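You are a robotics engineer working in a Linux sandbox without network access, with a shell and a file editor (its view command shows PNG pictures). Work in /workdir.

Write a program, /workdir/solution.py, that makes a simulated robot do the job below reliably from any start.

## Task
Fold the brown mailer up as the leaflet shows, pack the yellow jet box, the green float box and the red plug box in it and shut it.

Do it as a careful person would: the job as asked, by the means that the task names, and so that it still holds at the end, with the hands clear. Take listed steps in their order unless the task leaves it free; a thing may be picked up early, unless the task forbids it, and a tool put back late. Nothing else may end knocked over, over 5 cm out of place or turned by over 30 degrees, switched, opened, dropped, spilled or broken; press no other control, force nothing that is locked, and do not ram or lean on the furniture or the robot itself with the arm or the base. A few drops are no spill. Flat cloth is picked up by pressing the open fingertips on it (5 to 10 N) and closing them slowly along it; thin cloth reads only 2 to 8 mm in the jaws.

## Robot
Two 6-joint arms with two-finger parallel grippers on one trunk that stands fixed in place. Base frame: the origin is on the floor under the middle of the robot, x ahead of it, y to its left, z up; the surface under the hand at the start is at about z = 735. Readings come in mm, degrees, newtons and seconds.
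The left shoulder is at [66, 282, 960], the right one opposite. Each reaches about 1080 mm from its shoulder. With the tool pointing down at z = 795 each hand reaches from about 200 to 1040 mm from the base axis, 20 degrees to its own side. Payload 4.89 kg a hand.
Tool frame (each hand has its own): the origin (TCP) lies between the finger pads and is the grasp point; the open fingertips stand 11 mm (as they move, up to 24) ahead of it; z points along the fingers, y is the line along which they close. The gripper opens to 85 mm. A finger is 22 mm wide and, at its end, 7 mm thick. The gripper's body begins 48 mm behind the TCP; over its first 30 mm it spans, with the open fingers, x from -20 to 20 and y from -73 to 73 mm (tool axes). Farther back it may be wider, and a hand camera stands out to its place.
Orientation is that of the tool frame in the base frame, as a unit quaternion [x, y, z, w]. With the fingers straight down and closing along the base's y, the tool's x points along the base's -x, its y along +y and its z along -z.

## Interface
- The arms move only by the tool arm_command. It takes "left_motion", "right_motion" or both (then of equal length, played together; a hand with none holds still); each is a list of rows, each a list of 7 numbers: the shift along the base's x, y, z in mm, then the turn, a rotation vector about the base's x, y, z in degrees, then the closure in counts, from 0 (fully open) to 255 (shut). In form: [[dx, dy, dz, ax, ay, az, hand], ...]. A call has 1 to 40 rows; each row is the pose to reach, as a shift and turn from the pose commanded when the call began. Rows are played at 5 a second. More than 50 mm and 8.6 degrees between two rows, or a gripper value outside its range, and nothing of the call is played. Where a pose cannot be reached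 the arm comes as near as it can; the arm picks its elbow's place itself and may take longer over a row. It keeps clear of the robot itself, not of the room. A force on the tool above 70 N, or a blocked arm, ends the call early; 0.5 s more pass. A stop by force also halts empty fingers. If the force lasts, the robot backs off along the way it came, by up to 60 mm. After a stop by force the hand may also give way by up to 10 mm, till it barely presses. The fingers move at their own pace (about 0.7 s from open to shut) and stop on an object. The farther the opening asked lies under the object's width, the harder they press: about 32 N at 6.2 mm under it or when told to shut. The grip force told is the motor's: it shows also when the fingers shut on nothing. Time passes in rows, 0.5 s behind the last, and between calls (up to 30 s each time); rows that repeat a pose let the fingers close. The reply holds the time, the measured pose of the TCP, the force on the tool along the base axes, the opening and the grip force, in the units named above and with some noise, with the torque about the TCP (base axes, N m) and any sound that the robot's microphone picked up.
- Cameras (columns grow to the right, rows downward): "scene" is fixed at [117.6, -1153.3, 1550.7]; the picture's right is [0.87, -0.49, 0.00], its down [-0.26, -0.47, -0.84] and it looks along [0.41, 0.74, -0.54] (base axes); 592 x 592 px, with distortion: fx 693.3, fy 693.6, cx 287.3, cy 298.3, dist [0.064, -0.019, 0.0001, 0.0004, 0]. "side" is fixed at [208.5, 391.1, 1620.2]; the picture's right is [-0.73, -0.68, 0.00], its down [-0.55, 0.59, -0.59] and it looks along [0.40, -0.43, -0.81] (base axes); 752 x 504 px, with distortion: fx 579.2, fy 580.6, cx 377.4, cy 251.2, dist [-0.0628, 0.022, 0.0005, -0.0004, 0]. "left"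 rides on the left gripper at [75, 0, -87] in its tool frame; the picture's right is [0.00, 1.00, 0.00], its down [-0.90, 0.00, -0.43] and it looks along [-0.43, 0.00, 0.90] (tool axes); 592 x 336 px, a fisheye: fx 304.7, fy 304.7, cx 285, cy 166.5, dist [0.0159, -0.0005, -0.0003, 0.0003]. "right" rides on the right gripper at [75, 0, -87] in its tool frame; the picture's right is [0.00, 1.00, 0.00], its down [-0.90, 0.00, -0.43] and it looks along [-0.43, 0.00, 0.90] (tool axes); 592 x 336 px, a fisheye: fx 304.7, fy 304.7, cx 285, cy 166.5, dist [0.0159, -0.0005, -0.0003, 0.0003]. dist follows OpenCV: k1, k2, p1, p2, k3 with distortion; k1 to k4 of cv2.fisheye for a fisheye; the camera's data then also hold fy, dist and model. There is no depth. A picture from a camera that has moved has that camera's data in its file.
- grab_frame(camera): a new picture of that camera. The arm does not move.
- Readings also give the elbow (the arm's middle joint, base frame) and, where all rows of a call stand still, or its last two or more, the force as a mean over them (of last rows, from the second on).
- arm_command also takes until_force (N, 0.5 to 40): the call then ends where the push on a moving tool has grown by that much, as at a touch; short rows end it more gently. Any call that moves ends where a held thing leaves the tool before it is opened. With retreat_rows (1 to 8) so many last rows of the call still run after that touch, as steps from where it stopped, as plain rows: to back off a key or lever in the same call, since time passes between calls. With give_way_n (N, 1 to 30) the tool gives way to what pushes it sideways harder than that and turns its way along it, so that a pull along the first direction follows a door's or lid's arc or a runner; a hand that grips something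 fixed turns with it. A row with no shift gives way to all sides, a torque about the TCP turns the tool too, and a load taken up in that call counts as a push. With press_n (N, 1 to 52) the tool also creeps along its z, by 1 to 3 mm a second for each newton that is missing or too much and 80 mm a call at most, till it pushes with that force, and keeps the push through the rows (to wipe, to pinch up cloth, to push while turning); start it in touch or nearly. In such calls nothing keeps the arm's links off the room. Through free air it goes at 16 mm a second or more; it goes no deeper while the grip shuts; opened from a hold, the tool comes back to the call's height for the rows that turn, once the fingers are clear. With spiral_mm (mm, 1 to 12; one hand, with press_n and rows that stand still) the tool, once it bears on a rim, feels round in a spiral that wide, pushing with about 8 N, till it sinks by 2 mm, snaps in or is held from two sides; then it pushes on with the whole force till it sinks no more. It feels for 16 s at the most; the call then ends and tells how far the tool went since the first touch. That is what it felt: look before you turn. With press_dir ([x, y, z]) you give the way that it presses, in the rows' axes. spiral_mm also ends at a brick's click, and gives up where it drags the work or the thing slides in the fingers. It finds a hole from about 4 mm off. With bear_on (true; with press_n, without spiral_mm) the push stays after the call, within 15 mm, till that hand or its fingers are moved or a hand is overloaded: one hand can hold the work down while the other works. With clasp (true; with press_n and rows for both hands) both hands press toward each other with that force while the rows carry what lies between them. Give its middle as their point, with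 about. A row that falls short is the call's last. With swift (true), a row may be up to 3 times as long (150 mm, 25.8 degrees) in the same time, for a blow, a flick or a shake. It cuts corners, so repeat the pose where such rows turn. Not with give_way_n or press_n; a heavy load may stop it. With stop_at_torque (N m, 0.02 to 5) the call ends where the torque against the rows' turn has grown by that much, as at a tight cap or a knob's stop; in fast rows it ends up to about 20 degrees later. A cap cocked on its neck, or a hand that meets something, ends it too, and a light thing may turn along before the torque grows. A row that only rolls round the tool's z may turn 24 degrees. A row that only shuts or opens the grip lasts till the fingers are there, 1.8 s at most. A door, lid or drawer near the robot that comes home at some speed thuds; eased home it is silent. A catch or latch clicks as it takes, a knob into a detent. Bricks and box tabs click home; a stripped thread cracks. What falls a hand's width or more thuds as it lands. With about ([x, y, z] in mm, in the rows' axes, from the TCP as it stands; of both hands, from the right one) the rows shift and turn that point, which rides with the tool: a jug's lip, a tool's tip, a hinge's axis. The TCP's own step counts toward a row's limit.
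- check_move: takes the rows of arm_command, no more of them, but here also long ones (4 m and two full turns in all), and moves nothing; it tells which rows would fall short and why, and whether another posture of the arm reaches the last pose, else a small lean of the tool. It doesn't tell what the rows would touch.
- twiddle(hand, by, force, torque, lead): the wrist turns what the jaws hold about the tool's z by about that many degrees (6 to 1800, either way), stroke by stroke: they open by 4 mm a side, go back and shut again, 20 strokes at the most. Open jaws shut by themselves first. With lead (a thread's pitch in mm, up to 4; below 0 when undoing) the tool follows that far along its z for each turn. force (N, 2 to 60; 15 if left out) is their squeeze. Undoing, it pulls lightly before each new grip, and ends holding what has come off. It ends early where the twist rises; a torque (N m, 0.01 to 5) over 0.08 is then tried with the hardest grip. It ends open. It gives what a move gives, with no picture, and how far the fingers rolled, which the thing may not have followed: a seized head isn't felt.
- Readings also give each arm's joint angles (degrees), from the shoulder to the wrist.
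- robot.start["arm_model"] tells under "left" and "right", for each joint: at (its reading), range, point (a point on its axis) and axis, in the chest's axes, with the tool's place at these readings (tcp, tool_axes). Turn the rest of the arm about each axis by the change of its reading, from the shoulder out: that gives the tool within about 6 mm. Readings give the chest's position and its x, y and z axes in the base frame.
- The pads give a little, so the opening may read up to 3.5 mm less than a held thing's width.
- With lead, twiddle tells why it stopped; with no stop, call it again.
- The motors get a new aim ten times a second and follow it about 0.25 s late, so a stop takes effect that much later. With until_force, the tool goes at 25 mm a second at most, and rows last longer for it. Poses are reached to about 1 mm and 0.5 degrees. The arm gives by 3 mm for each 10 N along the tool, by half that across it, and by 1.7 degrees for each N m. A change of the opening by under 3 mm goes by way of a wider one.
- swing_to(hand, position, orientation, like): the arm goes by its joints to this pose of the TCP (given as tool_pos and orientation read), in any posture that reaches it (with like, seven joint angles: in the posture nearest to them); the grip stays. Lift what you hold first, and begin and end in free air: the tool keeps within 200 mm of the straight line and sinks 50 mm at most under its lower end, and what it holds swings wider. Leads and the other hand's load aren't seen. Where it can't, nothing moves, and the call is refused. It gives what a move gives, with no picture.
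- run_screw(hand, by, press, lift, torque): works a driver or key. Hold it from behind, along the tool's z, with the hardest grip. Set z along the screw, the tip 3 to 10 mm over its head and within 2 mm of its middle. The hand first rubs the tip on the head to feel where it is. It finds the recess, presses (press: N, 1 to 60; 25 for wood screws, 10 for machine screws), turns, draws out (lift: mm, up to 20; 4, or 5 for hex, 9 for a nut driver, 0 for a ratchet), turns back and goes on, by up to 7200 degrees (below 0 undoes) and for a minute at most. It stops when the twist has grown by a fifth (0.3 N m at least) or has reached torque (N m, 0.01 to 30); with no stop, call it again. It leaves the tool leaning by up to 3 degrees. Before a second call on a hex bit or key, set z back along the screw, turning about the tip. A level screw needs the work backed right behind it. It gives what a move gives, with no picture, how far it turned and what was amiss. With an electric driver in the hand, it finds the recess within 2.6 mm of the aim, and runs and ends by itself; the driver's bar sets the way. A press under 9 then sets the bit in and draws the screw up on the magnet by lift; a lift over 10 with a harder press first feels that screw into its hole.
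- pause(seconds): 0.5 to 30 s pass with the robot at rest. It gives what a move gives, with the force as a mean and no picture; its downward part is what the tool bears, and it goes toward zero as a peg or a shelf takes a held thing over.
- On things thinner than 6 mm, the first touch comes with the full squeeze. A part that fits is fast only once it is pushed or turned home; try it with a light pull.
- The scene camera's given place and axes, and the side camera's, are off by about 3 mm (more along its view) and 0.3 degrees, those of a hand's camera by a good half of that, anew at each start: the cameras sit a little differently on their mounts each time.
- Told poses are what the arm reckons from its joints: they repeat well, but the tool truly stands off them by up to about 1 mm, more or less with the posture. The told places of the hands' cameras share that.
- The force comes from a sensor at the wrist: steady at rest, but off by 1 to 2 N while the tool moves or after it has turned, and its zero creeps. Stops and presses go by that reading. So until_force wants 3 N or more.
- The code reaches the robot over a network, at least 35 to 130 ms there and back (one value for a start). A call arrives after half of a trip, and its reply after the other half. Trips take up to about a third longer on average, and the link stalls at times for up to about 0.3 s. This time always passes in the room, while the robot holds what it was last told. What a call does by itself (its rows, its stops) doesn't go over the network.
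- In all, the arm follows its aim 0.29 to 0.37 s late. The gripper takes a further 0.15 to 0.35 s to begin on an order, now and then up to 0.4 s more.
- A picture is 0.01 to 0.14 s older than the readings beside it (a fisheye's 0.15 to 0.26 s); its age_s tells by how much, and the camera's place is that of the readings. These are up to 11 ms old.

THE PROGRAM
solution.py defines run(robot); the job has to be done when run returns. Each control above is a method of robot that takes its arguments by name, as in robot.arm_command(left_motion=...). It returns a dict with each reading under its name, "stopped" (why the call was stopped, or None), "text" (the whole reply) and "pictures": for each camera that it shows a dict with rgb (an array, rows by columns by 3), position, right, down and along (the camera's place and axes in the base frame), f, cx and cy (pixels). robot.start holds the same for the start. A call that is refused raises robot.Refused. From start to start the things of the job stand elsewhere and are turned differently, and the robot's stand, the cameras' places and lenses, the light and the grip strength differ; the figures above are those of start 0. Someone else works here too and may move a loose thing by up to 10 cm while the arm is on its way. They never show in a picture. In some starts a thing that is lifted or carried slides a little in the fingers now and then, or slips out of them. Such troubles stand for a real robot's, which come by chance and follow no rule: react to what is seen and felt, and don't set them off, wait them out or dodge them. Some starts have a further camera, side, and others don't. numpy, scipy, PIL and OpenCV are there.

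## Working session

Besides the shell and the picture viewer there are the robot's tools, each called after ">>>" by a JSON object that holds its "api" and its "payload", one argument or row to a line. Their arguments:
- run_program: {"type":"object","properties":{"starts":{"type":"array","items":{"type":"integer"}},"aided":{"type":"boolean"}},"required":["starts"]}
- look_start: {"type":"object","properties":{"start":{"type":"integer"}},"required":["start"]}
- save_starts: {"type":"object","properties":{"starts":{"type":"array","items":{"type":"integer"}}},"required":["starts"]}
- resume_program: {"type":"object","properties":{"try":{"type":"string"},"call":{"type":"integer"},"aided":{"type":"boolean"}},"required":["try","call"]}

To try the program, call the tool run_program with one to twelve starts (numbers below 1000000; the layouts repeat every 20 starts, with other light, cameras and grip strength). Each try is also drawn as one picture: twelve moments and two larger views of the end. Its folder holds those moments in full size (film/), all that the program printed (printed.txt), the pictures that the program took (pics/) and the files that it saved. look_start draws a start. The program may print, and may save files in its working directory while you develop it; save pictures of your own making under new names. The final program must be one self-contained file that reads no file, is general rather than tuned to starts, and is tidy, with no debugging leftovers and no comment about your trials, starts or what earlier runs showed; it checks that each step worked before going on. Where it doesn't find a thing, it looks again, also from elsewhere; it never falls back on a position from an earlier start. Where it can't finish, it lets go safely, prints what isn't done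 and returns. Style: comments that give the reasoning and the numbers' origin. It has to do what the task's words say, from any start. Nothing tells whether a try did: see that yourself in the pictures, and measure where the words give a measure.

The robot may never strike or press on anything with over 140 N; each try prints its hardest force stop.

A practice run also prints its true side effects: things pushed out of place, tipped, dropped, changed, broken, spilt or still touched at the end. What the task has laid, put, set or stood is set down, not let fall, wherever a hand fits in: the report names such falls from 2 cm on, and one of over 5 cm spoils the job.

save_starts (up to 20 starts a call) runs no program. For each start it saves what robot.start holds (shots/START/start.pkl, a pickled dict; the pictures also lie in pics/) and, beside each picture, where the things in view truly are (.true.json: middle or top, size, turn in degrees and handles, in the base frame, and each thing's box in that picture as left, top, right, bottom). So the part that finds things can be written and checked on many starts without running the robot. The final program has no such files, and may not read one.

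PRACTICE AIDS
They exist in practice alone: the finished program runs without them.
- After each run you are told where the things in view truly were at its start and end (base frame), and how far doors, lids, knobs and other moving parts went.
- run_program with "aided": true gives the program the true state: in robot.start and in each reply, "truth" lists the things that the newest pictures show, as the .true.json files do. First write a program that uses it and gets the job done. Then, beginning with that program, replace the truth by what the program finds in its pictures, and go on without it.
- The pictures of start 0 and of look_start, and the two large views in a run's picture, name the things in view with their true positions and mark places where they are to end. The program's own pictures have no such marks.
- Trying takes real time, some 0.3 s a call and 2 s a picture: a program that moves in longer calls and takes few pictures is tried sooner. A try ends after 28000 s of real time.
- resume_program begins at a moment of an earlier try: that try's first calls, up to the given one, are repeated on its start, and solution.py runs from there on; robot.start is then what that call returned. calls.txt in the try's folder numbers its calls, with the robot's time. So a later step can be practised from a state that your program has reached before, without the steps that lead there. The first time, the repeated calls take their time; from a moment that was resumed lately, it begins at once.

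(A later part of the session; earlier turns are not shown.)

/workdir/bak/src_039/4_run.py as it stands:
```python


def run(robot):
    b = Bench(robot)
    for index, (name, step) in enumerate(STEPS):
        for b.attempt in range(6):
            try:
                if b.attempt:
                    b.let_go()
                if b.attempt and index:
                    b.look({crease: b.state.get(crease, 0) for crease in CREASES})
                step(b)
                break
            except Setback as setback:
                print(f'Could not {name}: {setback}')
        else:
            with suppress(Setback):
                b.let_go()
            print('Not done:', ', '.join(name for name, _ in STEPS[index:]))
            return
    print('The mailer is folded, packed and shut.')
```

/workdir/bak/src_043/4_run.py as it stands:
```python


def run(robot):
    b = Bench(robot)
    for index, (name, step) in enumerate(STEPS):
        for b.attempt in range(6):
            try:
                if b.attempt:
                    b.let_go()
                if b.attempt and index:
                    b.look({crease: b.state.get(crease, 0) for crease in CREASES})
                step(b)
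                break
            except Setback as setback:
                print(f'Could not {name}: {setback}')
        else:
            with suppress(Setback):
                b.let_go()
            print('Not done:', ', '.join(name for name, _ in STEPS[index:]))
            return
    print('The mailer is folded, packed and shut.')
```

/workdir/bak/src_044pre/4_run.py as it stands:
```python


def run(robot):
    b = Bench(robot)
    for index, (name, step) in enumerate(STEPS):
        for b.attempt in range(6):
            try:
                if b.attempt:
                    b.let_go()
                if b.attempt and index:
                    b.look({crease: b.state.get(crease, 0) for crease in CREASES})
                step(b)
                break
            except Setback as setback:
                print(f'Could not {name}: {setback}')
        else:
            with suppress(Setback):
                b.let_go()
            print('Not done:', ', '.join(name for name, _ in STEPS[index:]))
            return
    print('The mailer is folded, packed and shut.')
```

```bash
cd /workdir && ls && wc -l src/*.py && cat build.sh && cat src/3_job.py
```

```text
__pycache__
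bak
build.sh
cam.py
cmpcol.py
dev
dry.py
dry2.py
dry3.py
ed.py
ends.py
fake.py
inside.py
kin.py
last.sh
mkresume.py
mont.py
off.py
pics
pk.sh
runs
shots
solution.py
src
start0
sw.sh
t1.py
tr.py
v
vt1.py
  257 src/1_core.py
  255 src/2_vision.py
  749 src/3_job.py
   22 src/4_run.py
 1283 total
# build.sh            -> clean solution.py ;  build.sh "cfg python" -> with harness
cat src/1_core.py src/2_vision.py src/3_job.py src/4_run.py > solution.py
if [ -n "$1" ]; then printf '\n_RESUME=None;_LAST=99;_ABORT=1;_SKIP=()\n%s\n' "$1" >> solution.py; cat dev/harness.py $2 >> solution.py; fi
python3 -m py_compile solution.py && wc -l solution.py

# ---------------------------------------------------------------- hands and eyes

SHUT_TIP = (0, 0, tip_ahead(0))
ABOVE_ALL = 300     # fingertips this high clear the leaflet (265) and the upright lid (230)


def frame(x, y, yaw=0):
    """A frame on the table, in the form of the mailer's state."""
    return {'x': x, 'y': y, 'yaw': yaw}


def pad(gap, side):
    """The end of the inner face of the finger on the tool's +y or -y side."""
    return 0, side * gap / 2, tip_ahead(gap)


class Bench:
    """The robot, and what it knows of the table, the mailer and the small boxes."""

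    def __init__(self, robot):
        self.robot, self.arms = robot, Arms(robot)
        self.move = self.arms.move
        self.colours = {}                   # the table's colour in each hand's camera
        self.state = {}                     # the mailer's pose and angles
        self.table = self.leaflet = None    # their cells in the plan
        self.spots = {}                     # roughly where each small box lies
        self.views = []                     # the latest look at the mailer
        self.holder = RIGHT                 # the hand that lets go last
        self.locked = set()                 # the side walls whose tabs have clicked
        self.packed = {}                    # v of each small box that has gone inside
        self.attempt = 0                    # of the current step

    def pose(self, point, axes, gap=0, at=SHUT_TIP, pace=None, within=None):
        """The pose with the tool's point `at` on a point of the mailer's frame, or of another."""
        within = within or self.state
        axes = turn(W, within['yaw']) @ axes
        return Pose(to_base(within, point) - axes @ at, axes, gap, pace)

    def lifted(self, hand, by, gap=None):
        """The hand's present aim, so much higher and perhaps with another opening."""
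        aim = self.arms.aim[hand]
        return Pose(aim.place + by * W, aim.axes, aim.gap if gap is None else gap)

    def overhead(self, hand):
        return self.lifted(hand, max(TABLE_Z + ABOVE_ALL + SHUT_TIP[2] - self.arms.aim[hand].place[2], 0))

    def home(self, hand):
        """Beside the mailer and clear of its flaps, with all of it in the hand's camera."""
        return self.pose([-10, SIGN[hand] * 195, 185], tool(SIGN[hand] * 18), OPEN)

    def near_hand(self):
        """It reaches beyond the mailer best, while the other has more room in front of it."""
        return LEFT if self.state['y'] > 0 else RIGHT

    def view(self, camera):
        view = View(camera, self.robot.grab_frame(camera=camera)['pictures'][camera], self.colours.get(camera))
        self.colours[camera] = view.table_colour
        return view

    def views_from(self, paths):
        """The hands' pictures from the ends of these paths; two rows let the picture catch up."""
        self.move(paths, dwell=2)
        for hand in paths:
            self.arms.settle(hand)
        return [self.view(hand) for hand in paths]

    def look(self, expected, poses=None):
        """Takes both hands home, or to these poses, and fits the model to what they see."""
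        poses = poses or {hand: self.home(hand) for hand in HANDS}
        self.views = self.views_from(poses)
        try:
            self.state = fit_mailer(self.views, self.state, expected)
        except Setback:     # from higher up the cameras take in more of the table
            self.views = self.views_from({hand: self.overhead(hand) for hand in HANDS})
            self.state = fit_mailer(self.views, self.state, expected)
            self.move(poses)

    def spot(self, name, views):
        """Notes where the views show a small box. False if they don't."""
        spot = spot_item(views, name, self.table)
        if spot is not None:
            self.spots[name] = spot
        return spot is not None

    def beside_mailer(self, name):
        """A small box's (u, v)."""
        return (self.spots[name] - [self.state['x'], self.state['y']]) @ turn(W, self.state['yaw'])[:2, :2]

    def require(self, crease, least, most):
        """The limits are the angles from which the next steps can still go on."""
        if not least <= self.state[crease] <= most:
            raise Setback(f'the {crease} crease stands at {self.state[crease]:.0f} degrees')

    def pinch_card(self, hand, what):
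        """Shuts the fingers and makes sure that they hold one layer of the 3 mm card."""
        if not 1.5 < self.arms.pinch(hand) < 5:
            raise Setback(f'the fingers measure {self.arms.measured(hand).gap:.1f} mm, not {what}')

    def let_go(self):
        """Frees the folding hand before the holding one, or a loaded flap would flick the blank away."""
        for hand in (OTHER[self.holder], self.holder):
            now = self.arms.measured(hand)
            if self.arms.aim[hand].gap == 0 and now.gap > 15:       # a held box is set down first
                self.move({hand: self.lifted(hand, TABLE_Z + 20 - now.place[2])}, pace=5, until_force=6)
            free = self.arms.measured(hand)._replace(gap=min(now.gap + 20, OPEN))
            self.move({hand: free}, dwell=2)
            with suppress(Setback):     # it may be at the end of its reach
                self.move({hand: free._replace(place=free.place - 60 * free.axes[:, 2])}, pace=15)
                self.move({hand: self.overhead(hand)})
        if self.state:
            square = {**self.state, 'yaw': 0}
            self.move({hand: self.pose([-10, s * 215, ABOVE_ALL], tool(), OPEN, within=square)
                       for hand, s in SIGN.items()})


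def landing(b, point, axes, depth=12, gap=0, within=None):
    """A path that sets the fingertips on flat card and aims `depth` into it. The arm gives
    3 mm for each 10 N; faster than 4 mm a row it would strike with over 70 N."""
    corner = tip_reach(axes, W) if gap == 0 else 11 * abs(axes[2, 0])
    return [b.pose([*point, CARD + corner + above], axes, gap, pad(gap, 0), pace, within)
            for above, pace in ((45, None), (14, None), (4, 6), (-depth, 4))]


# ---------------------------------------------------------------- the small boxes

def scan_table(b):
    """Pictures of the whole table from above, from farther out on each new attempt."""
    b.move({hand: b.overhead(hand) for hand in HANDS})
    return [view for x in (700, 450) for view in b.views_from(
        {hand: b.pose([x, s * (230 + 70 * (b.attempt % 3)), 370], tool(), OPEN, within=frame(0, 0))
         for hand, s in SIGN.items()})]


def aim_at_item(b, hand, name, gap):
    """Hovers over a small box, then turned with it and just above it, until two looks agree on its
    frame: it may be moved while the hand is on its way."""
    item, low = frame(*b.spots[name]), False
    for _ in range(6):
        hover = b.arms.aim[hand] if low else b.pose([0, 0, 130], tool(), OPEN, within=item)
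        view, = b.views_from({hand: hover})
        found = fit_item(view, b.state, name, b.spots[name]) if b.spot(name, [view]) else None
        if found is None:
            item, low = frame(*b.spots[name]), False
            continue
        moved = np.linalg.norm(found[:2] - [item['x'], item['y']])
        item = frame(*found[:2], item['yaw'] + wrap(found[2] - item['yaw'], 180))
        if low and moved < 8:
            return item
        b.move({hand: carrying(b, name, [0, 0, 70], item, gap)})
        low = not b.move({hand: carrying(b, name, [0, 0, 30], item, gap)}, pace=5, until_force=8)
    raise Setback(f'the {name} is not where it was last seen')


def carrying(b, name, point, within=None, gap=0, pace=None):
    """The pose that holds a small box by its top 16 mm, with the middle of its bottom at `point`."""
    _, width, height = ITEMS[name]
    return b.pose(point, tool(), gap, (0, 0, tip_ahead(width) + max(4, height - 16)), pace, within)


def holds(b, hand, name):
    """The pads give, so a held box may read up to 3.5 mm narrower than it is."""
    return -4.5 < b.arms.measured(hand).gap - ITEMS[name][1] < 3


def pick(b, hand, name):
    """Finds a small box on the table, grips it across its width and returns the frame where it lies."""
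    gap = ITEMS[name][1] + 30
    item = aim_at_item(b, hand, name, gap)
    if b.move({hand: [carrying(b, name, [0, 0, w], item, gap) for w in (25, 0)]}, pace=5, until_force=8):
        raise Setback(f'the fingers met something on their way round the {name}')
    b.arms.pinch(hand)
    if not holds(b, hand, name):
        raise Setback(f'the fingers measure {b.arms.measured(hand).gap:.1f} mm, not the {name}')
    return item


def set_down(b, hand, name, point, within=None):
    """Lowers the held box till it bears at `point` and frees it. False if it bears so much
    higher that the lid would not shut over it."""
    if not holds(b, hand, name):
        raise Setback(f'the {name} slipped out of the fingers')
    rest = carrying(b, name, point, within)
    b.move({hand: rest._replace(place=rest.place - 3 * W)}, pace=4, laden=True, until_force=6)
    if b.arms.measured(hand).place[2] > rest.place[2] + WALL - point[2] - ITEMS[name][2]:
        return False
    b.move({hand: b.lifted(hand, 0, ITEMS[name][1] + 7)}, dwell=1)      # no wider than the mailer has room for
    b.move({hand: b.lifted(hand, 90 - point[2])}, pace=25)
    return True


def hand_for(b, name):
    """The hand on a small box's side of the mailer."""
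    return LEFT if b.spots[name][1] > b.state['y'] else RIGHT


def room_round(cells):
    """Each plan cell's distance from the nearest of these."""
    return CELL * ndimage.distance_transform_edt(~cells)


def park(b, name, room):
    """Moves a small box to the nearest place within easy reach that has room for it and for the
    open gripper, which stands out 73 mm. `room` is the distance from the blank's way."""
    hand = hand_for(b, name)
    reach = np.linalg.norm(PLAN[..., :2] - [66, SIGN[hand] * 282], axis=2)      # from the shoulder
    free = (room > 100) & (room_round(~b.table) > 85) & (room_round(b.leaflet) > 85) & (reach < 810)
    for other, spot in b.spots.items():
        free &= (other == name) | (np.linalg.norm(PLAN[..., :2] - spot, axis=2) > 115)
    if not free.any():
        raise Setback(f'there is no free place for the {name}')
    places = PLAN[free][:, :2]
    place = places[np.linalg.norm(places - b.spots[name], axis=1).argmin()]
    b.move({OTHER[hand]: b.pose([500, -SIGN[hand] * 280, ABOVE_ALL], tool(), OPEN, within=frame(0, 0)),
            hand: b.pose([*b.spots[name], ABOVE_ALL], tool(), OPEN, within=frame(0, 0))})
    item = pick(b, hand, name)
    b.move({hand: [carrying(b, name, [0, 0, 35], within) for within in (item, frame(*place))]}, pace=25, laden=True)
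    if not set_down(b, hand, name, [0, 0, 0], frame(*place)):
        raise Setback(f'something lies under the {name}')
    b.spots[name] = place
    b.move({hand: b.overhead(hand)})


# ---------------------------------------------------------------- laying the blank ready

MIDDLE = 45     # u of the middle of the smallest circle round the blank; its radius is 245


def survey(b):
    """Finds the blank, the table, the leaflet and the small boxes afresh."""
    b.colours.clear()
    views = scan_table(b)
    b.state = fit_outline(views, find_blank(views), frame(30, 30, 10))
    if misfit(views, b.state) > 0.15:
        raise Setback('the flat blank was not found')
    b.table, b.leaflet = find_table(views, b.state)
    for name in ITEMS:
        if not b.spot(name, views):
            raise Setback(f'the {name} was not found')


def drag_path(b):
    """Frames of the blank's middle on its way to the folding place: lid away from the robot, front
    wall over the table's edge, and a hand's room beside the leaflet. While it is still turned
    it keeps farther from both, by its circle's radius."""
    table = PLAN[b.table]
    edge, beside = table[:, 0].min(), PLAN[b.leaflet][:, 1].max(initial=table[:, 1].mean() - 200)
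    yaw = wrap(b.state['yaw'])
    # On a far table the work is kept nearer to its edge and to the left shoulder, within reach.
    inset = np.interp(edge, [380, 560], [102, 80])
    aside = np.clip(np.interp(edge, [420, 530], [-100, 120]) - beside, 225, 320)
    turning = [(edge + np.interp(abs(a), [0, 60], [MIDDLE + inset, 235]),
                beside + np.interp(abs(a), [0, 60], [aside, max(aside, 275)]), a)
               for a in np.linspace(yaw, 0, int(abs(yaw) / 3) + 2)]
    shifting = np.linspace([*to_base(b.state, MIDDLE * U)[:2], yaw], turning[0], 20, endpoint=False)
    return [frame(*row) for row in (*shifting, *turning)]


def blank_at(middle, aside=0):
    return frame(*to_base(middle, [-MIDDLE, aside, 0])[:2], middle['yaw'])


def drag(b, path):
    """Slides the blank along the path under two fingertips, one on the base and one on the lid.
    It follows by half to three quarters, so a stroke ends before a finger slips onto a crease."""
    yaw = path[0]['yaw']
    points = {hand: [(171 if (yaw > 0) == (hand == LEFT) else 0) - MIDDLE, s * 35 * cos(yaw), 0]
              for hand, s in SIGN.items()}
    stroke = list(takewhile(lambda middle: all(
        np.linalg.norm(to_base(middle, point) - to_base(path[0], point)) < 80 for point in points.values()), path))
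    presses = {hand: [landing(b, [0, 0], tool(s * 15, 8), 4,
                              within=frame(*to_base(middle, points[hand])[:2], (middle['yaw'] - yaw) / 2))
                      for middle in stroke] for hand, s in SIGN.items()}
    b.move({hand: presses[hand][0] for hand in HANDS})
    b.move({hand: [presses[hand][k][-1] for k in (len(stroke) * 3 // 4, -1)] for hand in HANDS}, pace=10, dwell=1)
    b.move({hand: b.lifted(hand, 40) for hand in HANDS}, pace=20)


def lay_ready(b):
    """Drags the blank to the folding place, first parking the small boxes that it would meet or
    that lie where the hands will work low, up to 45 mm beyond the side flaps. A box reaches 45 mm
    from its middle, which is known to about 20 mm."""
    survey(b)
    for _ in range(25):
        path = drag_path(b)
        if np.linalg.norm(to_base(path[0], 0 * U) - to_base(path[-1], 0 * U)) < 10 and abs(path[0]['yaw']) < 3:
            return calibrate(b)
        swept = [blank_at(middle) for middle in path] + [blank_at(path[-1], v) for v in (-45, 45)]
        room = room_round(np.any([footprint(state) for state in swept], axis=0))
< truncated lines 331-518 >
...-50, 0, 60, 130], [42, 52, 52, 30]),
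                        np.interp(angle, [-50, 20, 110], [-12, 0, 16]))
        else:
            axes = tool(s * np.interp(angle, [-50, 30], [5, 32]), np.interp(angle, [-20, 60, 140], [18, 8, 0]))
        return b.pose([end * BASE_U, s * EAR_V, w] + radius * along
                      + (HALF + tip_reach(axes, normal) + clear) * normal, axes)

    hold_front_wall(b, OTHER[hand])
    for end in (1, -1):
        axes = turn(W, -b.state['yaw']) @ behind(end, -50).axes
        b.move({hand: [b.pose([end * 105, s * 160, 75], axes), b.pose([end * 112, s * 105, 18], axes),
                       behind(end, -50, 40, clear=2)]})
        b.move({hand: [behind(end, a) for a in range(-32, 161, 16)]}, dwell=10)
        b.move({hand: [behind(end, a) for a in (140, 120, 100)]
                + [behind(end, 85, clear=3), behind(end, 80, w=30, clear=25),
                   b.pose([end * 20, s * 170, 60], tool(s * 35))]})
    free_front_wall(b, OTHER[hand])
    b.look({f'{hand} back ear': 90, f'{hand} front ear': 90})
    for ear in ('back ear', 'front ear'):
        b.require(f'{hand} {ear}', 55, 135)


def roll_side_wall(b, hand):
    """Lifts the side flap by its edge like the tuck, raises it against the ears, rolls its inner
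    half over them between the jaws, and presses the tabs home with the palm."""
    s = SIGN[hand]

    def nail(v, w, lean=0, gap=0):      # the back of the inner finger's tip
        return b.pose([3, s * v, w], tool(s * lean), gap, (0, -s * (gap / 2 + 7), tip_ahead(gap)))

    def edge(angle, radius):            # that tip at the inner wall's edge, 66 mm from the wall's top
        return nail(RIDGE_V + radius * cos(angle) + 2.2 * sin(angle), HALF + radius * sin(angle) - 2.2 * cos(angle))

    def astride(w, lean, gap):          # the outer finger's pad keeps the outer wall upright
        return b.pose([3, s * 90.2, w], tool(s * lean), gap, pad(gap, s))

    def palm(w, gap, v=89.5, lean=0, fwd=34):       # tilted so that the palm meets the wall's top
        return b.pose([15, s * v, w], turn(U, -s * lean) @ tool(0, fwd), gap, pad(gap, s))

    if hand in b.locked:
        return
    pushed, clicks = 61.5 - b.attempt / 2, b.arms.clicks
    hold_front_wall(b, OTHER[hand])
    # Pushed by 5 mm, lifted and let down, the edge stays high enough for the finger to get under.
    b.move({hand: [nail(232, 40), nail(229, 8), edge(0, 72)]})
    b.move({hand: edge(0, pushed)}, pace=3)
    b.move({hand: [edge(a, pushed) for a in range(6, 61, 6)]}, dwell=1)
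    b.move({hand: [edge(a, 63) for a in (52, 44, 36, 28)] + [edge(22, 66), edge(20, 76)]})
    # From below, the finger follows the flap's arc up and over the rim while the jaws open round it.
    b.move({hand: [nail(*row) for row in (
        (228, 12, 30), (214, 11, 40), (202, 22, 42), (192, 40, 45), (180, 57, 48), (165, 73, 50, 15),
        (147, 86, 52, 30))]})
    b.move({hand: [nail(129, 95, 54, 45), nail(110, 100, 55, 60), nail(92, 101, 55, 62)]})
    # Astride the wall, the hand rights itself, and so the inner finger turns the inner wall down.
    b.move({hand: astride(42, 55, 62)}, pace=12)
    b.move({hand: [astride(50, 30, 52), astride(52, 10, 42)]}, swing=6)
    b.move({hand: [astride(42, 3, 38), astride(36, 0, 32)]}, pace=5, swing=4)
    # The jaws go down wide and shut on the way up; else they would jam the tabs on the floor.
    b.move({hand: [palm(38, 36, 91.5), palm(22, 36, 93, -3)]}, pace=8)
    for gaps in ((32, 28, 24), (20, 16, 12.5)):
        b.move({hand: [palm(26.5 - gap / 8, gap, 88.5 + gap / 8, 1.5 - gap / 8) for gap in np.repeat(gaps, 2)]})
    # The double wall is nearly 10 mm thick. A hard squeeze (3 mm) brings the tabs over their slots;
    # only a light one (8.5 mm) lets them be pushed down.
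    for w in (-3, -6, -9):      # about 38 to 52 N
        b.move({hand: [palm(25, 8.5), palm(19, 8.5)]}, pace=4)
        b.move({hand: b.lifted(hand, 0, 3)}, dwell=4)
        b.move({hand: [palm(19, 8.5)] * 3 + [palm(w, 8.5)]}, pace=4, dwell=6)
        b.move({hand: palm(11, 8.5)}, pace=6)
        if b.arms.clicks > clicks:
            b.locked.add(hand)
            break
        b.move({hand: [palm(11, 12.5)] * 3 + [palm(25, 12.5)]}, pace=4)
    b.move({hand: b.lifted(hand, 0, 24)}, dwell=2)
    if hand in b.locked:        # they click 1 mm short of home; a push on the inner edge seats them
        b.move({hand: [palm(w, 30, 108, -10) for w in (18, 0, 0, 0, 0, 0, 22)]}, pace=4)
    b.move({hand: [palm(40, 24, 97), palm(100, 24, 97, fwd=10)]})
    free_front_wall(b, OTHER[hand])
    b.look({f'{hand} {part}': 90 for part in ('outer', 'top', 'inner')})
    if hand not in b.locked:
        raise Setback('its tabs did not click')
    b.require(f'{hand} outer', 80, 100)


def slot(b, name):
    """Side by side the three boxes would leave the fingers no room. So the yellow one goes on the side
    it comes from, the green one on top of it and the red one on the other side. Each lies as far out
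    as the gripper's knuckles allow, which leaves a finger's room between them, and the walls free for
    the wings and the tuck."""
    s = SIGN[hand_for(b, YELLOW)] if name == YELLOW else np.copysign(1, b.packed[YELLOW])
    v = s * {YELLOW: 18, GREEN: 27, RED: -31}[name]
    stacked = name == GREEN and abs(b.packed[YELLOW] - v) < 40
    return 3, v, CARD + stacked * ITEMS[YELLOW][2]


def carry_in(b, hand, name):
    """The box travels low and round the lid's wing. It is high only briefly, over the wall, so
    that it has not far to fall if it slips."""
    s, (u, v), place = SIGN[hand], b.beside_mailer(name), slot(b, name)
    round_wing = u, s * max(abs(v), 225)
    b.move({hand: b.pose([*round_wing, 185], tool(), OPEN)})
    item = pick(b, hand, name)
    over_wall = [carrying(b, name, point) for point in (
        (0, s * 215, 35), (-5, s * 190, RIM + 15), (-5, place[1], RIM + 15), (*place[:2], RIM + 10))]
    b.move({hand: [carrying(b, name, [0, 0, 35], item), carrying(b, name, [*round_wing, 35]), *over_wall,
                   carrying(b, name, [*place[:2], 48], pace=15)]}, pace=30, laden=True)
    if not set_down(b, hand, name, place):
        b.move({hand: over_wall[::-1]}, pace=30, laden=True)
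        raise Setback(f'the {name} does not go down into the mailer')
    b.packed[name] = place[1]
    b.move({hand: b.pose([-30, place[1], 115], tool(), b.arms.aim[hand].gap)})


def spot_from_above(b, hand, name):
    """Brings the camera over a small box, where the height it lies at no longer shifts its v."""
    s = SIGN[hand]
    b.move({OTHER[hand]: b.pose([-10, -s * 260, 185], tool(-s * 25), OPEN)})
    for _ in range(4):
        b.spot(name, b.views_from({hand: b.pose([-10, b.beside_mailer(name)[1], 135], tool(), OPEN)}))
    return b.beside_mailer(name)


def push_clear(b, hand, u):
    """Pushes a box that has fallen onto or beside a side wall out to where the jaws have room. The
    other hand meanwhile slides the mailer 40 mm away, so that the fingers get down behind the box."""
    s, other = SIGN[hand], OTHER[hand]
    b.move({hand: b.home(hand)})
    hold_front_wall(b, other)
    pressing, light = b.lifted(other, 0), b.lifted(other, 4)
    b.move({other: [light, light._replace(place=light.place - turn(W, b.state['yaw']) @ V * s * 40)]}, pace=10)
    above, *sweep = (b.pose([min(u, -10), s * v, w], tool(0, 0, -s * 90), 30)       # the knuckles clear the lid
                     for v, w in ((5, 115), (5, RIM + 6), (75, RIM + 6), (75, 6), (170, 6), (160, 6)))
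    b.move({hand: above})
    b.move({hand: sweep}, pace=5, until_force=10)
    b.move({hand: b.lifted(hand, 90)})
    b.move({other: [light, pressing]}, pace=10)
    free_front_wall(b, other)


def pack(b, name):
    """Goes on until the box is seen to lie in the mailer."""
    for _ in range(7):
        if not b.spot(name, b.views):
            seen = b.spot(name, scan_table(b))
            b.let_go()
            b.look({})
            if not seen:
                raise Setback(f'the {name} was not found')
        hand, (u, v) = hand_for(b, name), b.beside_mailer(name)
        if name in b.packed and abs(u) < BASE_U and abs(v) < BASE_V:
            return
        if abs(u) < 100 and abs(v) < 220:       # the blank lay here, so the box has slipped or been moved
            u, v = spot_from_above(b, hand, name)
        if abs(u) > 75 or abs(v) > 168:         # the open gripper has room beside the wall
            carry_in(b, hand, name)
        elif abs(v) > 72:
            push_clear(b, hand, u)
        else:                                   # it has slipped into the mailer
            b.packed[name] = v
        b.look({})
    raise Setback(f'the {name} is still not in the mailer')


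def fold_wing(b, hand):
    """Sweeps a wing in while the other hand pinches the lid, which would else fold instead."""
    s, other = SIGN[hand], OTHER[hand]

    def behind(angle, radius=42, clear=0, w=122):       # halfway up the lid, where the wing is widest
        along, normal = np.array([-sin(angle), s * cos(angle), 0]), np.array([cos(angle), s * sin(angle), 0])
        axes = tool(s * np.interp(angle, [0, 90, 150], [50, 45, 25]), np.interp(angle, [0, 60, 150], [0, 5, 38]))
        return b.pose([61, s * WING_V, w] + radius * along + (HALF + tip_reach(axes, normal) + clear) * normal, axes)

    b.holder, way_in, most = other, over_lid(b, other), 162 + min(3 * b.attempt, 6)
    b.move({other: way_in + [b.pose([64, 0, 164], tool(0, 0, s * 90), OPEN, pace=25)]})
    b.pinch_card(other, 'the lid')
    b.move({hand: [behind(0, 100, 18, 140), behind(0, 42, 18)]})
    b.move({hand: [behind(a) for a in (15, 30, 45)]}, pace=15)
    b.move({hand: [behind(a) for a in (*range(60, 136, 15), 145, most - 5, most)]}, dwell=15)
    b.move({hand: [behind(a) for a in (145, 130, 115, 100)] + [behind(85, clear=3), behind(80, clear=35, w=130)]})
    b.move({other: b.lifted(other, 0, 60)})
    b.move({other: way_in[::-1], hand: b.home(hand)})
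    b.look({f'{hand} wing': 90})
    b.require(f'{hand} wing', 80, 115)


LID_HINGE = np.array([59, 0, 66.3])     # the ears let the back wall lean out by about 5 degrees


def lid_open(b):
    """The lid's angle above level."""
    return 180 - b.state['back'] - b.state['lid']


def on_tuck(lid, fold, radius):
    """A point of the tuck, with the lid `lid` degrees open and the tuck folded by `fold`."""
    return (LID_HINGE + LID * np.array([-cos(lid), 0, sin(lid)])
            + radius * np.array([-cos(lid - fold), 0, sin(lid - fold)]))


def fold_tuck(b):
    """Twists the pinched tuck over, the lid leaning back to spare the wrist. It is left short of
    square on purpose: its spring against the front wall is what keeps the lid shut."""
    hand = b.near_hand()
    s = SIGN[hand]

    def held(lid, fold, gap=0, radius=33):
        return b.pose(on_tuck(lid, fold, radius), tool(0, 90 - lid + fold, -s * 90), gap)

    hold_ridge(b, OTHER[hand])
    b.move({hand: over_lid(b, hand) + [held(lid_open(b), b.state['tuck'], OPEN)._replace(pace=25)]})
    b.pinch_card(hand, 'the tuck')
    # The rows are (lid, fold). Bent to 122 degrees, the tuck stays at about 67.
    b.move({hand: [held(*row) for row in np.linspace((97, 16), (142, 122), 11)]}, dwell=12)
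    b.move({hand: [held(*row) for row in np.linspace((135, 112), (105, 72), 5)]})
    b.move({hand: held(105, 72, 40)})
    b.move({hand: [held(105, 72, 40, 100), b.pose([-10, s * 170, 225], tool(s * 10, 20, -s * 30), 40)]})
    lift_spread(b, OTHER[hand])
    b.look({'lid': -18, 'tuck': 67})
    b.require('tuck', 50, 100)


def shut_lid(b):
    """The open jaws straddle lid and tuck like a V, which holds the tuck curled in past the front
    wall while the lid swings down. Then one finger presses the lid flat."""
    hand, start, tuck = b.near_hand(), lid_open(b), b.state['tuck']
    s = SIGN[hand]

    def astride(down, fold, gap=38, above=0):       # the near finger on the tuck; down runs from 0 to 90
        lid = np.interp(down, [0, 76, 90], [start, 36, 22])     # at 36 degrees the tuck nears the rim
        fwd = np.clip(57 - lid, above / 2.5 - 18, 22)
        # The jaws, the lid and the tuck form a triangle, which tells where the near finger bears.
        to_lid, to_tuck = max(90 - lid - fwd, 0), 90 - fold + lid + fwd
        radius = 32 if to_tuck > 60 else min(32, gap * cos(to_lid) / sin(to_lid + to_tuck) - 2)
        point = on_tuck(lid, fold, radius) + (HALF + above) * np.array([sin(lid - fold), 0, cos(lid - fold)])
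        return b.pose(point, tool(0, fwd, -s * 90), gap, pad(gap, -s))

    def press(lid, fwd=0, gap=80):      # the far finger on the lid, the near one outside the front wall
        return b.pose(LID_HINGE + [-66 * cos(lid), 0, 66 * sin(lid) + HALF], tool(0, fwd, -s * 90), gap, pad(gap, s))

    hold_ridge(b, OTHER[hand])
    b.move({hand: over_lid(b, hand)[:2]})
    if start > 36:      # curled to 114 degrees, the tuck's edge passes well inside the front wall
        b.move({hand: [astride(0, tuck, 56, above) for above in (50, 25)]})
        b.move({hand: [astride(0, tuck, 56, 4)]
                + [astride(*row) for row in np.linspace((0, tuck, 56), (6, 104, 56), 4)[1:]]}, pace=8)
        b.move({hand: [astride(*row) for row in (
            (12, 108, 50), (15, 108, 50), (18, 110, 44), (21, 110, 44), (24, 112), (27, 112))]})
        b.move({hand: [astride(down, 114) for down in (*range(34, 77, 7), 82, 86, 90)]}, pace=10)
        b.move({hand: [press(21, 18, 48), press(20, 14, 58), press(19, 9, 69), press(18, 5)]}, dwell=3)
    else:               # the tuck is in already
        b.move({hand: [press(60), press(40), press(25)]})
    b.move({hand: [press(lid) for lid in (15, 10, 5, 0, -4)]}, dwell=10)
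    b.move({hand: b.lifted(hand, 60)}, pace=10)
    lift_spread(b, OTHER[hand])
    b.look({'lid': 90, 'tuck': 90})
    if lid_open(b) < 20:        # from above, the side walls hide a lid that stands a little ajar
        b.look({}, {each: b.pose([0, way * 210, 70], tool(way * 55), 40) for each, way in SIGN.items()})
        b.move({each: b.home(each) for each in HANDS})
    if lid_open(b) > 5:
        raise Setback(f'it stands {lid_open(b):.0f} degrees open')
    b.require('tuck', 78, 125)      # outside the front wall it would stand off at about 67


STEPS = [
    ('lay the blank ready', lay_ready),
    ('raise the back wall', raise_back_wall),
    ('raise the front wall', raise_front_wall),
    *((f'square the {wall} wall', partial(square_wall, wall=wall)) for wall in ('back', 'front')),
    *((f'fold the {hand} ears in', partial(fold_ears, hand=hand)) for hand in (LEFT, RIGHT)),
    *((f'lock the {hand} side wall', partial(roll_side_wall, hand=hand)) for hand in (RIGHT, LEFT)),
    *((f'pack the {name}', partial(pack, name=name)) for name in ITEMS),
    *((f'fold the {hand} wing', partial(fold_wing, hand=hand)) for hand in (RIGHT, LEFT)),
    ('fold the tuck', fold_tuck),
    ('shut the lid', shut_lid)]
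```

```bash
cd /workdir && cat src/4_run.py
```

```text
def run(robot):
    """Takes the steps in order. After a setback the hands let go, look again and repeat the step."""
    b = Bench(robot)
    for index, (name, step) in enumerate(STEPS):
        for b.attempt in range(6):
            try:
                if b.attempt:
                    b.let_go()
                if b.attempt and index:
                    b.look({crease: b.state.get(crease, 0) for crease in CREASES})
                step(b)
                break
            except Setback as setback:
                print(f'Could not {name}: {setback}')
        else:
            with suppress(Setback):
                b.let_go()
            print('Not done:', ', '.join(name for name, _ in STEPS[index:]))
            return
    print('The mailer is folded, packed and shut.')
```

```bash
cd /workdir && sh build.sh && python3 fake.py 2>/dev/null | tail -5; awk 'length>118' solution.py | wc -l; grep -n "_RESUME\|_DROP\|truth\|open(" solution.py; sed -n 322,520p src/3_job.py
```

```text
1283 solution.py
fold the left ears in : the fingers measure 0.0 mm, not the front wall
fold the right ears in : the fingers measure 0.0 mm, not the front wall
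lock the right side wall : the fingers measure 0.0 mm, not the front wall
lock the left side wall : the fingers measure 0.0 mm, not the front wall
pack the yellow jet box : the yellow jet box is not where it was last seen
0
1176:def lid_open(b):
1197:    b.move({hand: over_lid(b, hand) + [held(lid_open(b), b.state['tuck'], OPEN)._replace(pace=25)]})
1212:    hand, start, tuck = b.near_hand(), lid_open(b), b.state['tuck']
1243:    if lid_open(b) < 20:        # from above, the side walls hide a lid that stands a little ajar
1246:    if lid_open(b) > 5:
1247:        raise Setback(f'it stands {lid_open(b):.0f} degrees open')


def hold_front_wall(b, hand):
    """Pinches the standing front wall near its end and presses it onto the table with about 12 N."""
    s, b.holder = SIGN[hand], hand
    b.move({hand: [b.pose([-BASE_U, s * 48, w], tool(s * 12, 0, -s * 90), 30, pace=pace)
                   for w, pace in ((100, None), (42, 20))]})
    b.pinch_card(hand, 'the front wall')
    b.move({hand: b.lifted(hand, -4)}, pace=2)


def free_front_wall(b, hand):
    """Takes the press off first, then opens and rises over the wall."""
    for by, gap in ((4, 0), (0, 30), (55, 30)):
        b.move({hand: b.lifted(hand, by, gap)})


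def hold_ridge(b, hand):
    """Two spread fingertips press a finished side wall down with about 20 N."""
    s, b.holder = SIGN[hand], hand
    b.move({hand: [b.pose([-6, s * 84, w], tool(s * 22, 0, -s * 90), 55, (-11, 0, tip_ahead(55)), pace)
                   for w, pace in ((115, None), (RIM + 10, 20), (RIM - 7, 4))]})


def lift_spread(b, hand):
    """Spread fingertips leave while opening; else they would drag the card along."""
    b.move({hand: b.lifted(hand, 50, b.arms.aim[hand].gap + 12)}, pace=25)


def over_lid(b, hand):
    """A path from home round the wing to above the upright lid, the open jaws across it."""
    s = SIGN[hand]
    return [b.pose([u, s * v, w], tool(0, 0, -s * yaw), OPEN)
            for u, v, w, yaw in ((-10, 170, 240, 45), (40, 110, 255, 90), (64, 0, 250, 90))]


# ---------------------------------------------------------------- folding
# A crease keeps about 0.6 of what it was bent beyond 10 degrees, a little more if it is held
# there. So what has to stand square by itself is bent to about 160 degrees.

def on_wall(end, angle, radius, v, behind=HALF):
    """A point behind the back (end = 1) or front (-1) wall raised by an angle."""
    return np.array([end * (BASE_U + radius * cos(angle) + behind * sin(angle)), v,
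                     HALF + radius * sin(angle) - behind * cos(angle)])


def raise_back_wall(b):
    """No finger fits under flat card, but a pad pushed 4 mm against the tuck's edge lifts it by
    friction. The tuck is then pinched and draws lid and back wall up behind it, taut."""
    if b.state.get('back', 0) > 50:
        return
    if b.attempt:
        lay_ready(b)
    hand, hinge = b.near_hand(), BASE_U + WALL + LID
    s, b.holder = SIGN[hand], OTHER[hand]

    def finger(u, w, fwd=0, gap=76):        # the far one; leaning back lifts the near one off the card
        return b.pose([u, 0, w], tool(0, fwd, -s * 90), gap, pad(gap, s))

    def edge(angle, radius, fwd=-4.5, under=0):     # that finger at the edge of the tuck, raised by an angle
        return finger(hinge + radius * cos(angle) + 1.4 * sin(angle),
                      HALF + radius * sin(angle) - 1.4 * cos(angle) - under, fwd)

    def held(angle, radius):                # the tuck pinched 33 mm from its crease, the wall at an angle
        tuck = np.interp(angle, [90, 140], [90, 125])
        return b.pose(on_wall(1, angle, radius, 0, 0) + 33 * np.array([cos(tuck), 0, sin(tuck)]),
                      tool(0, tuck - 90, -s * 90))

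    pushed = TUCK - 4.3 - b.attempt / 3
    b.move({hand: [finger(290, 60, -4.5), finger(288, 8, -4.5), edge(0, 65)],
            b.holder: landing(b, [-24, -s * 35], tool(-s * 25, 42))})
    # The tip has to brush the table, or it rides up on the card; the arm may stand 1 mm high.
    b.move({hand: [edge(0, radius, under=1.3 + b.attempt / 3) for radius in (64, pushed)]}, pace=3)
    b.move({hand: [edge(a, pushed - a / 60) for a in range(5, 51, 5)]}, dwell=1)
    # Let down again, it stays about 20 degrees up, and the finger gets under it.
    b.move({hand: [edge(a, r) for a, r in ((42, 56), (34, 56), (26, 56), (20, 58), (18, 66))]})
    b.move({hand: [finger(286, 6), finger(277, 6)]
            + [edge(a, 56, 0, np.interp(a, [20, 90], [15, 24])) for a in range(30, 91, 10)]})
    # The jaws close in steps toward the far finger, which keeps the tuck upright.
    b.move({hand: [finger(hinge + HALF, 34.5, gap=gap) for gap in range(62, 13, -12)] + [held(0, WALL + LID)]})
    b.pinch_card(hand, 'the tuck')
    # With 2 mm of slack the blank is not dragged. Bent to 135 degrees, the wall stays at about 70.
    b.move({hand: [held(a, WALL + LID - min(a / 45, 2)) for a in np.arange(7.5, 136, 7.5)]}, dwell=20)
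    b.move({hand: [held(a, WALL + LID - 1) for a in range(127, 76, -7)]})
    b.move({hand: b.lifted(hand, 0, 50)}, dwell=2)
    b.move({each: b.lifted(each, 45) for each in HANDS})
    b.look({'back': 70, 'tuck': 10})
    b.require('back', 50, 110)


def front_push(b, angle, radius=None):
    """The shut fingers' far edge behind the front wall. Beyond 132 degrees the wall pushes back
    hard, so the aim goes deeper by what the arm gives."""
    s = -SIGN[b.holder]
    point = on_wall(-1, angle, radius or np.interp(angle, [-10, 60], [60, 54]),
                    s * np.interp(angle, [90, 120], [25, 0]))
    return b.pose(point - 0.35 * max(angle - 132, 0) * W,
                  tool(s * np.interp(angle, [20, 100], [0, 8]), np.interp(angle, [60, 130], [25, 10])),
                  at=(-11, 0, SHUT_TIP[2]))


def back_push(b, angle, radius=54):
    """The shut fingers behind the back wall, reaching in from the left under the lid's wing."""
    axes = tool(np.interp(angle, [92, 120], [48, 12]), np.interp(angle, [65, 95, 115, 146], [-38, -30, -24, 0]))
    behind = HALF + tip_reach(axes, np.array([sin(angle), 0, -cos(angle)]))
    point = on_wall(1, angle, radius, np.interp(angle, [90, 122], [66, 0]), behind)
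    return b.pose(point - 0.35 * max(angle - 132, 0) * W, axes)


def raise_front_wall(b):
    """The front wall overhangs the table, so a finger lifts it from below. It goes only to upright
    for now, since the other hand holds the base, and springs back to about 45 degrees."""
    b.holder = b.near_hand()
    hand, s = OTHER[b.holder], -SIGN[b.holder]
    b.move({hand: [b.pose([-145, s * 50, 100], tool(0, 25)), b.pose([-138, s * 25, -17], tool(0, 25)),
                   front_push(b, -14, 62)],
            b.holder: landing(b, [10, -s * 35], tool(-s * 35))})
    b.move({hand: [front_push(b, a) for a in range(0, 91, 10)]}, dwell=3)
    b.move({hand: [front_push(b, a) for a in range(80, 29, -10)] + [front_push(b, 30, 80)]})
    b.move({each: b.lifted(each, 55) for each in HANDS})
    b.look({'front': 45})
    b.require('front', 30, 110)


def square_wall(b, wall):
    """Bends the back or front wall far enough over that it springs back to upright."""
    if wall == 'back':
        push, first, b.holder = back_push, 62, RIGHT
        way_in = [b.pose([20, 190, 100], tool(30)), b.pose([125, 175, 70], tool(48, -30)), back_push(b, 45, 65)]
        way_out = [b.pose([125, 90, 55], tool(48, -30)), b.pose([120, 175, 65], tool(40, -20))]
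    else:
        push, first, b.holder = front_push, 26, b.near_hand()
        way_out = [b.pose([-120, -SIGN[b.holder] * 45, 100], tool(0, 18))]
        way_in = way_out + [front_push(b, 25, 75)]
    hand, most = OTHER[b.holder], 160 + min(2 * b.attempt, 5)
    b.move({hand: way_in, b.holder: hold_side_flap(b)})
    b.move({hand: [push(b, a) for a in range(first, 135, 6)]}, pace=20)
    b.move({hand: [push(b, a) for a in np.linspace(138, most, 16)]}, dwell=15)
    b.move({hand: [push(b, a) for a in range(most - 5, 69, -9)]}, pace=20)
    b.move({hand: way_out})
    lift_spread(b, b.holder)
    # Bent so far, the wall presses its ears on the side flaps, and they stay bent back.
    b.look({wall: 91, f'left {wall} ear': -35, f'right {wall} ear': -35})
    b.require(wall, 86 - 3 * b.attempt, 105)


def fold_ears(b, hand):
    """Sweeps one side's two ears in to 160 degrees. The shut fingers go low behind each and 38 mm
    out along its 50, where they bend the ear's crease rather than the wall's."""
    s = SIGN[hand]

    def behind(end, angle, radius=38, w=14, clear=0):
        along = np.array([-end * sin(angle), s * cos(angle), 0])
        normal = np.array([end * cos(angle), s * sin(angle), 0])
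        if end > 0:     # leaning out under the wing, and not back toward the leaflet
            axes = tool(s * np.interp(angle, [-50, 0, 60, 130], [42, 52, 52, 30]),
                        np.interp(angle, [-50, 20, 110], [-12, 0, 16]))
        else:
            axes = tool(s * np.interp(angle, [-50, 30], [5, 32]), np.interp(angle, [-20, 60, 140], [18, 8, 0]))
        return b.pose([end * BASE_U, s * EAR_V, w] + radius * along
                      + (HALF + tip_reach(axes, normal) + clear) * normal, axes)

    hold_front_wall(b, OTHER[hand])
    for end in (1, -1):
        axes = turn(W, -b.state['yaw']) @ behind(end, -50).axes
        b.move({hand: [b.pose([end * 105, s * 160, 75], axes), b.pose([end * 112, s * 105, 18], axes),
                       behind(end, -50, 40, clear=2)]})
        b.move({hand: [behind(end, a) for a in range(-32, 161, 16)]}, dwell=10)
        b.move({hand: [behind(end, a) for a in (140, 120, 100)]
                + [behind(end, 85, clear=3), behind(end, 80, w=30, clear=25),
                   b.pose([end * 20, s * 170, 60], tool(s * 35))]})
    free_front_wall(b, OTHER[hand])
    b.look({f'{hand} back ear': 90, f'{hand} front ear': 90})
    for ear in ('back ear', 'front ear'):
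        b.require(f'{hand} {ear}', 55, 135)


def roll_side_wall(b, hand):
    """Lifts the side flap by its edge like the tuck, raises it against the ears, rolls its inner
    half over them between the jaws, and presses the tabs home with the palm."""
    s = SIGN[hand]

    def nail(v, w, lean=0, gap=0):      # the back of the inner finger's tip
        return b.pose([3, s * v, w], tool(s * lean), gap, (0, -s * (gap / 2 + 7), tip_ahead(gap)))

    def edge(angle, radius):            # that tip at the inner wall's edge, 66 mm from the wall's top
        return nail(RIDGE_V + radius * cos(angle) + 2.2 * sin(angle), HALF + radius * sin(angle) - 2.2 * cos(angle))

    def astride(w, lean, gap):          # the outer finger's pad keeps the outer wall upright
        return b.pose([3, s * 90.2, w], tool(s * lean), gap, pad(gap, s))

    def palm(w, gap, v=89.5, lean=0, fwd=34):       # tilted so that the palm meets the wall's top
        return b.pose([15, s * v, w], turn(U, -s * lean) @ tool(0, fwd), gap, pad(gap, s))

    if hand in b.locked:
        return
    pushed, clicks = 61.5 - b.attempt / 2, b.arms.clicks
    hold_front_wall(b, OTHER[hand])
    # Pushed by 5 mm, lifted and let down, the edge stays high enough for the finger to get under.
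```

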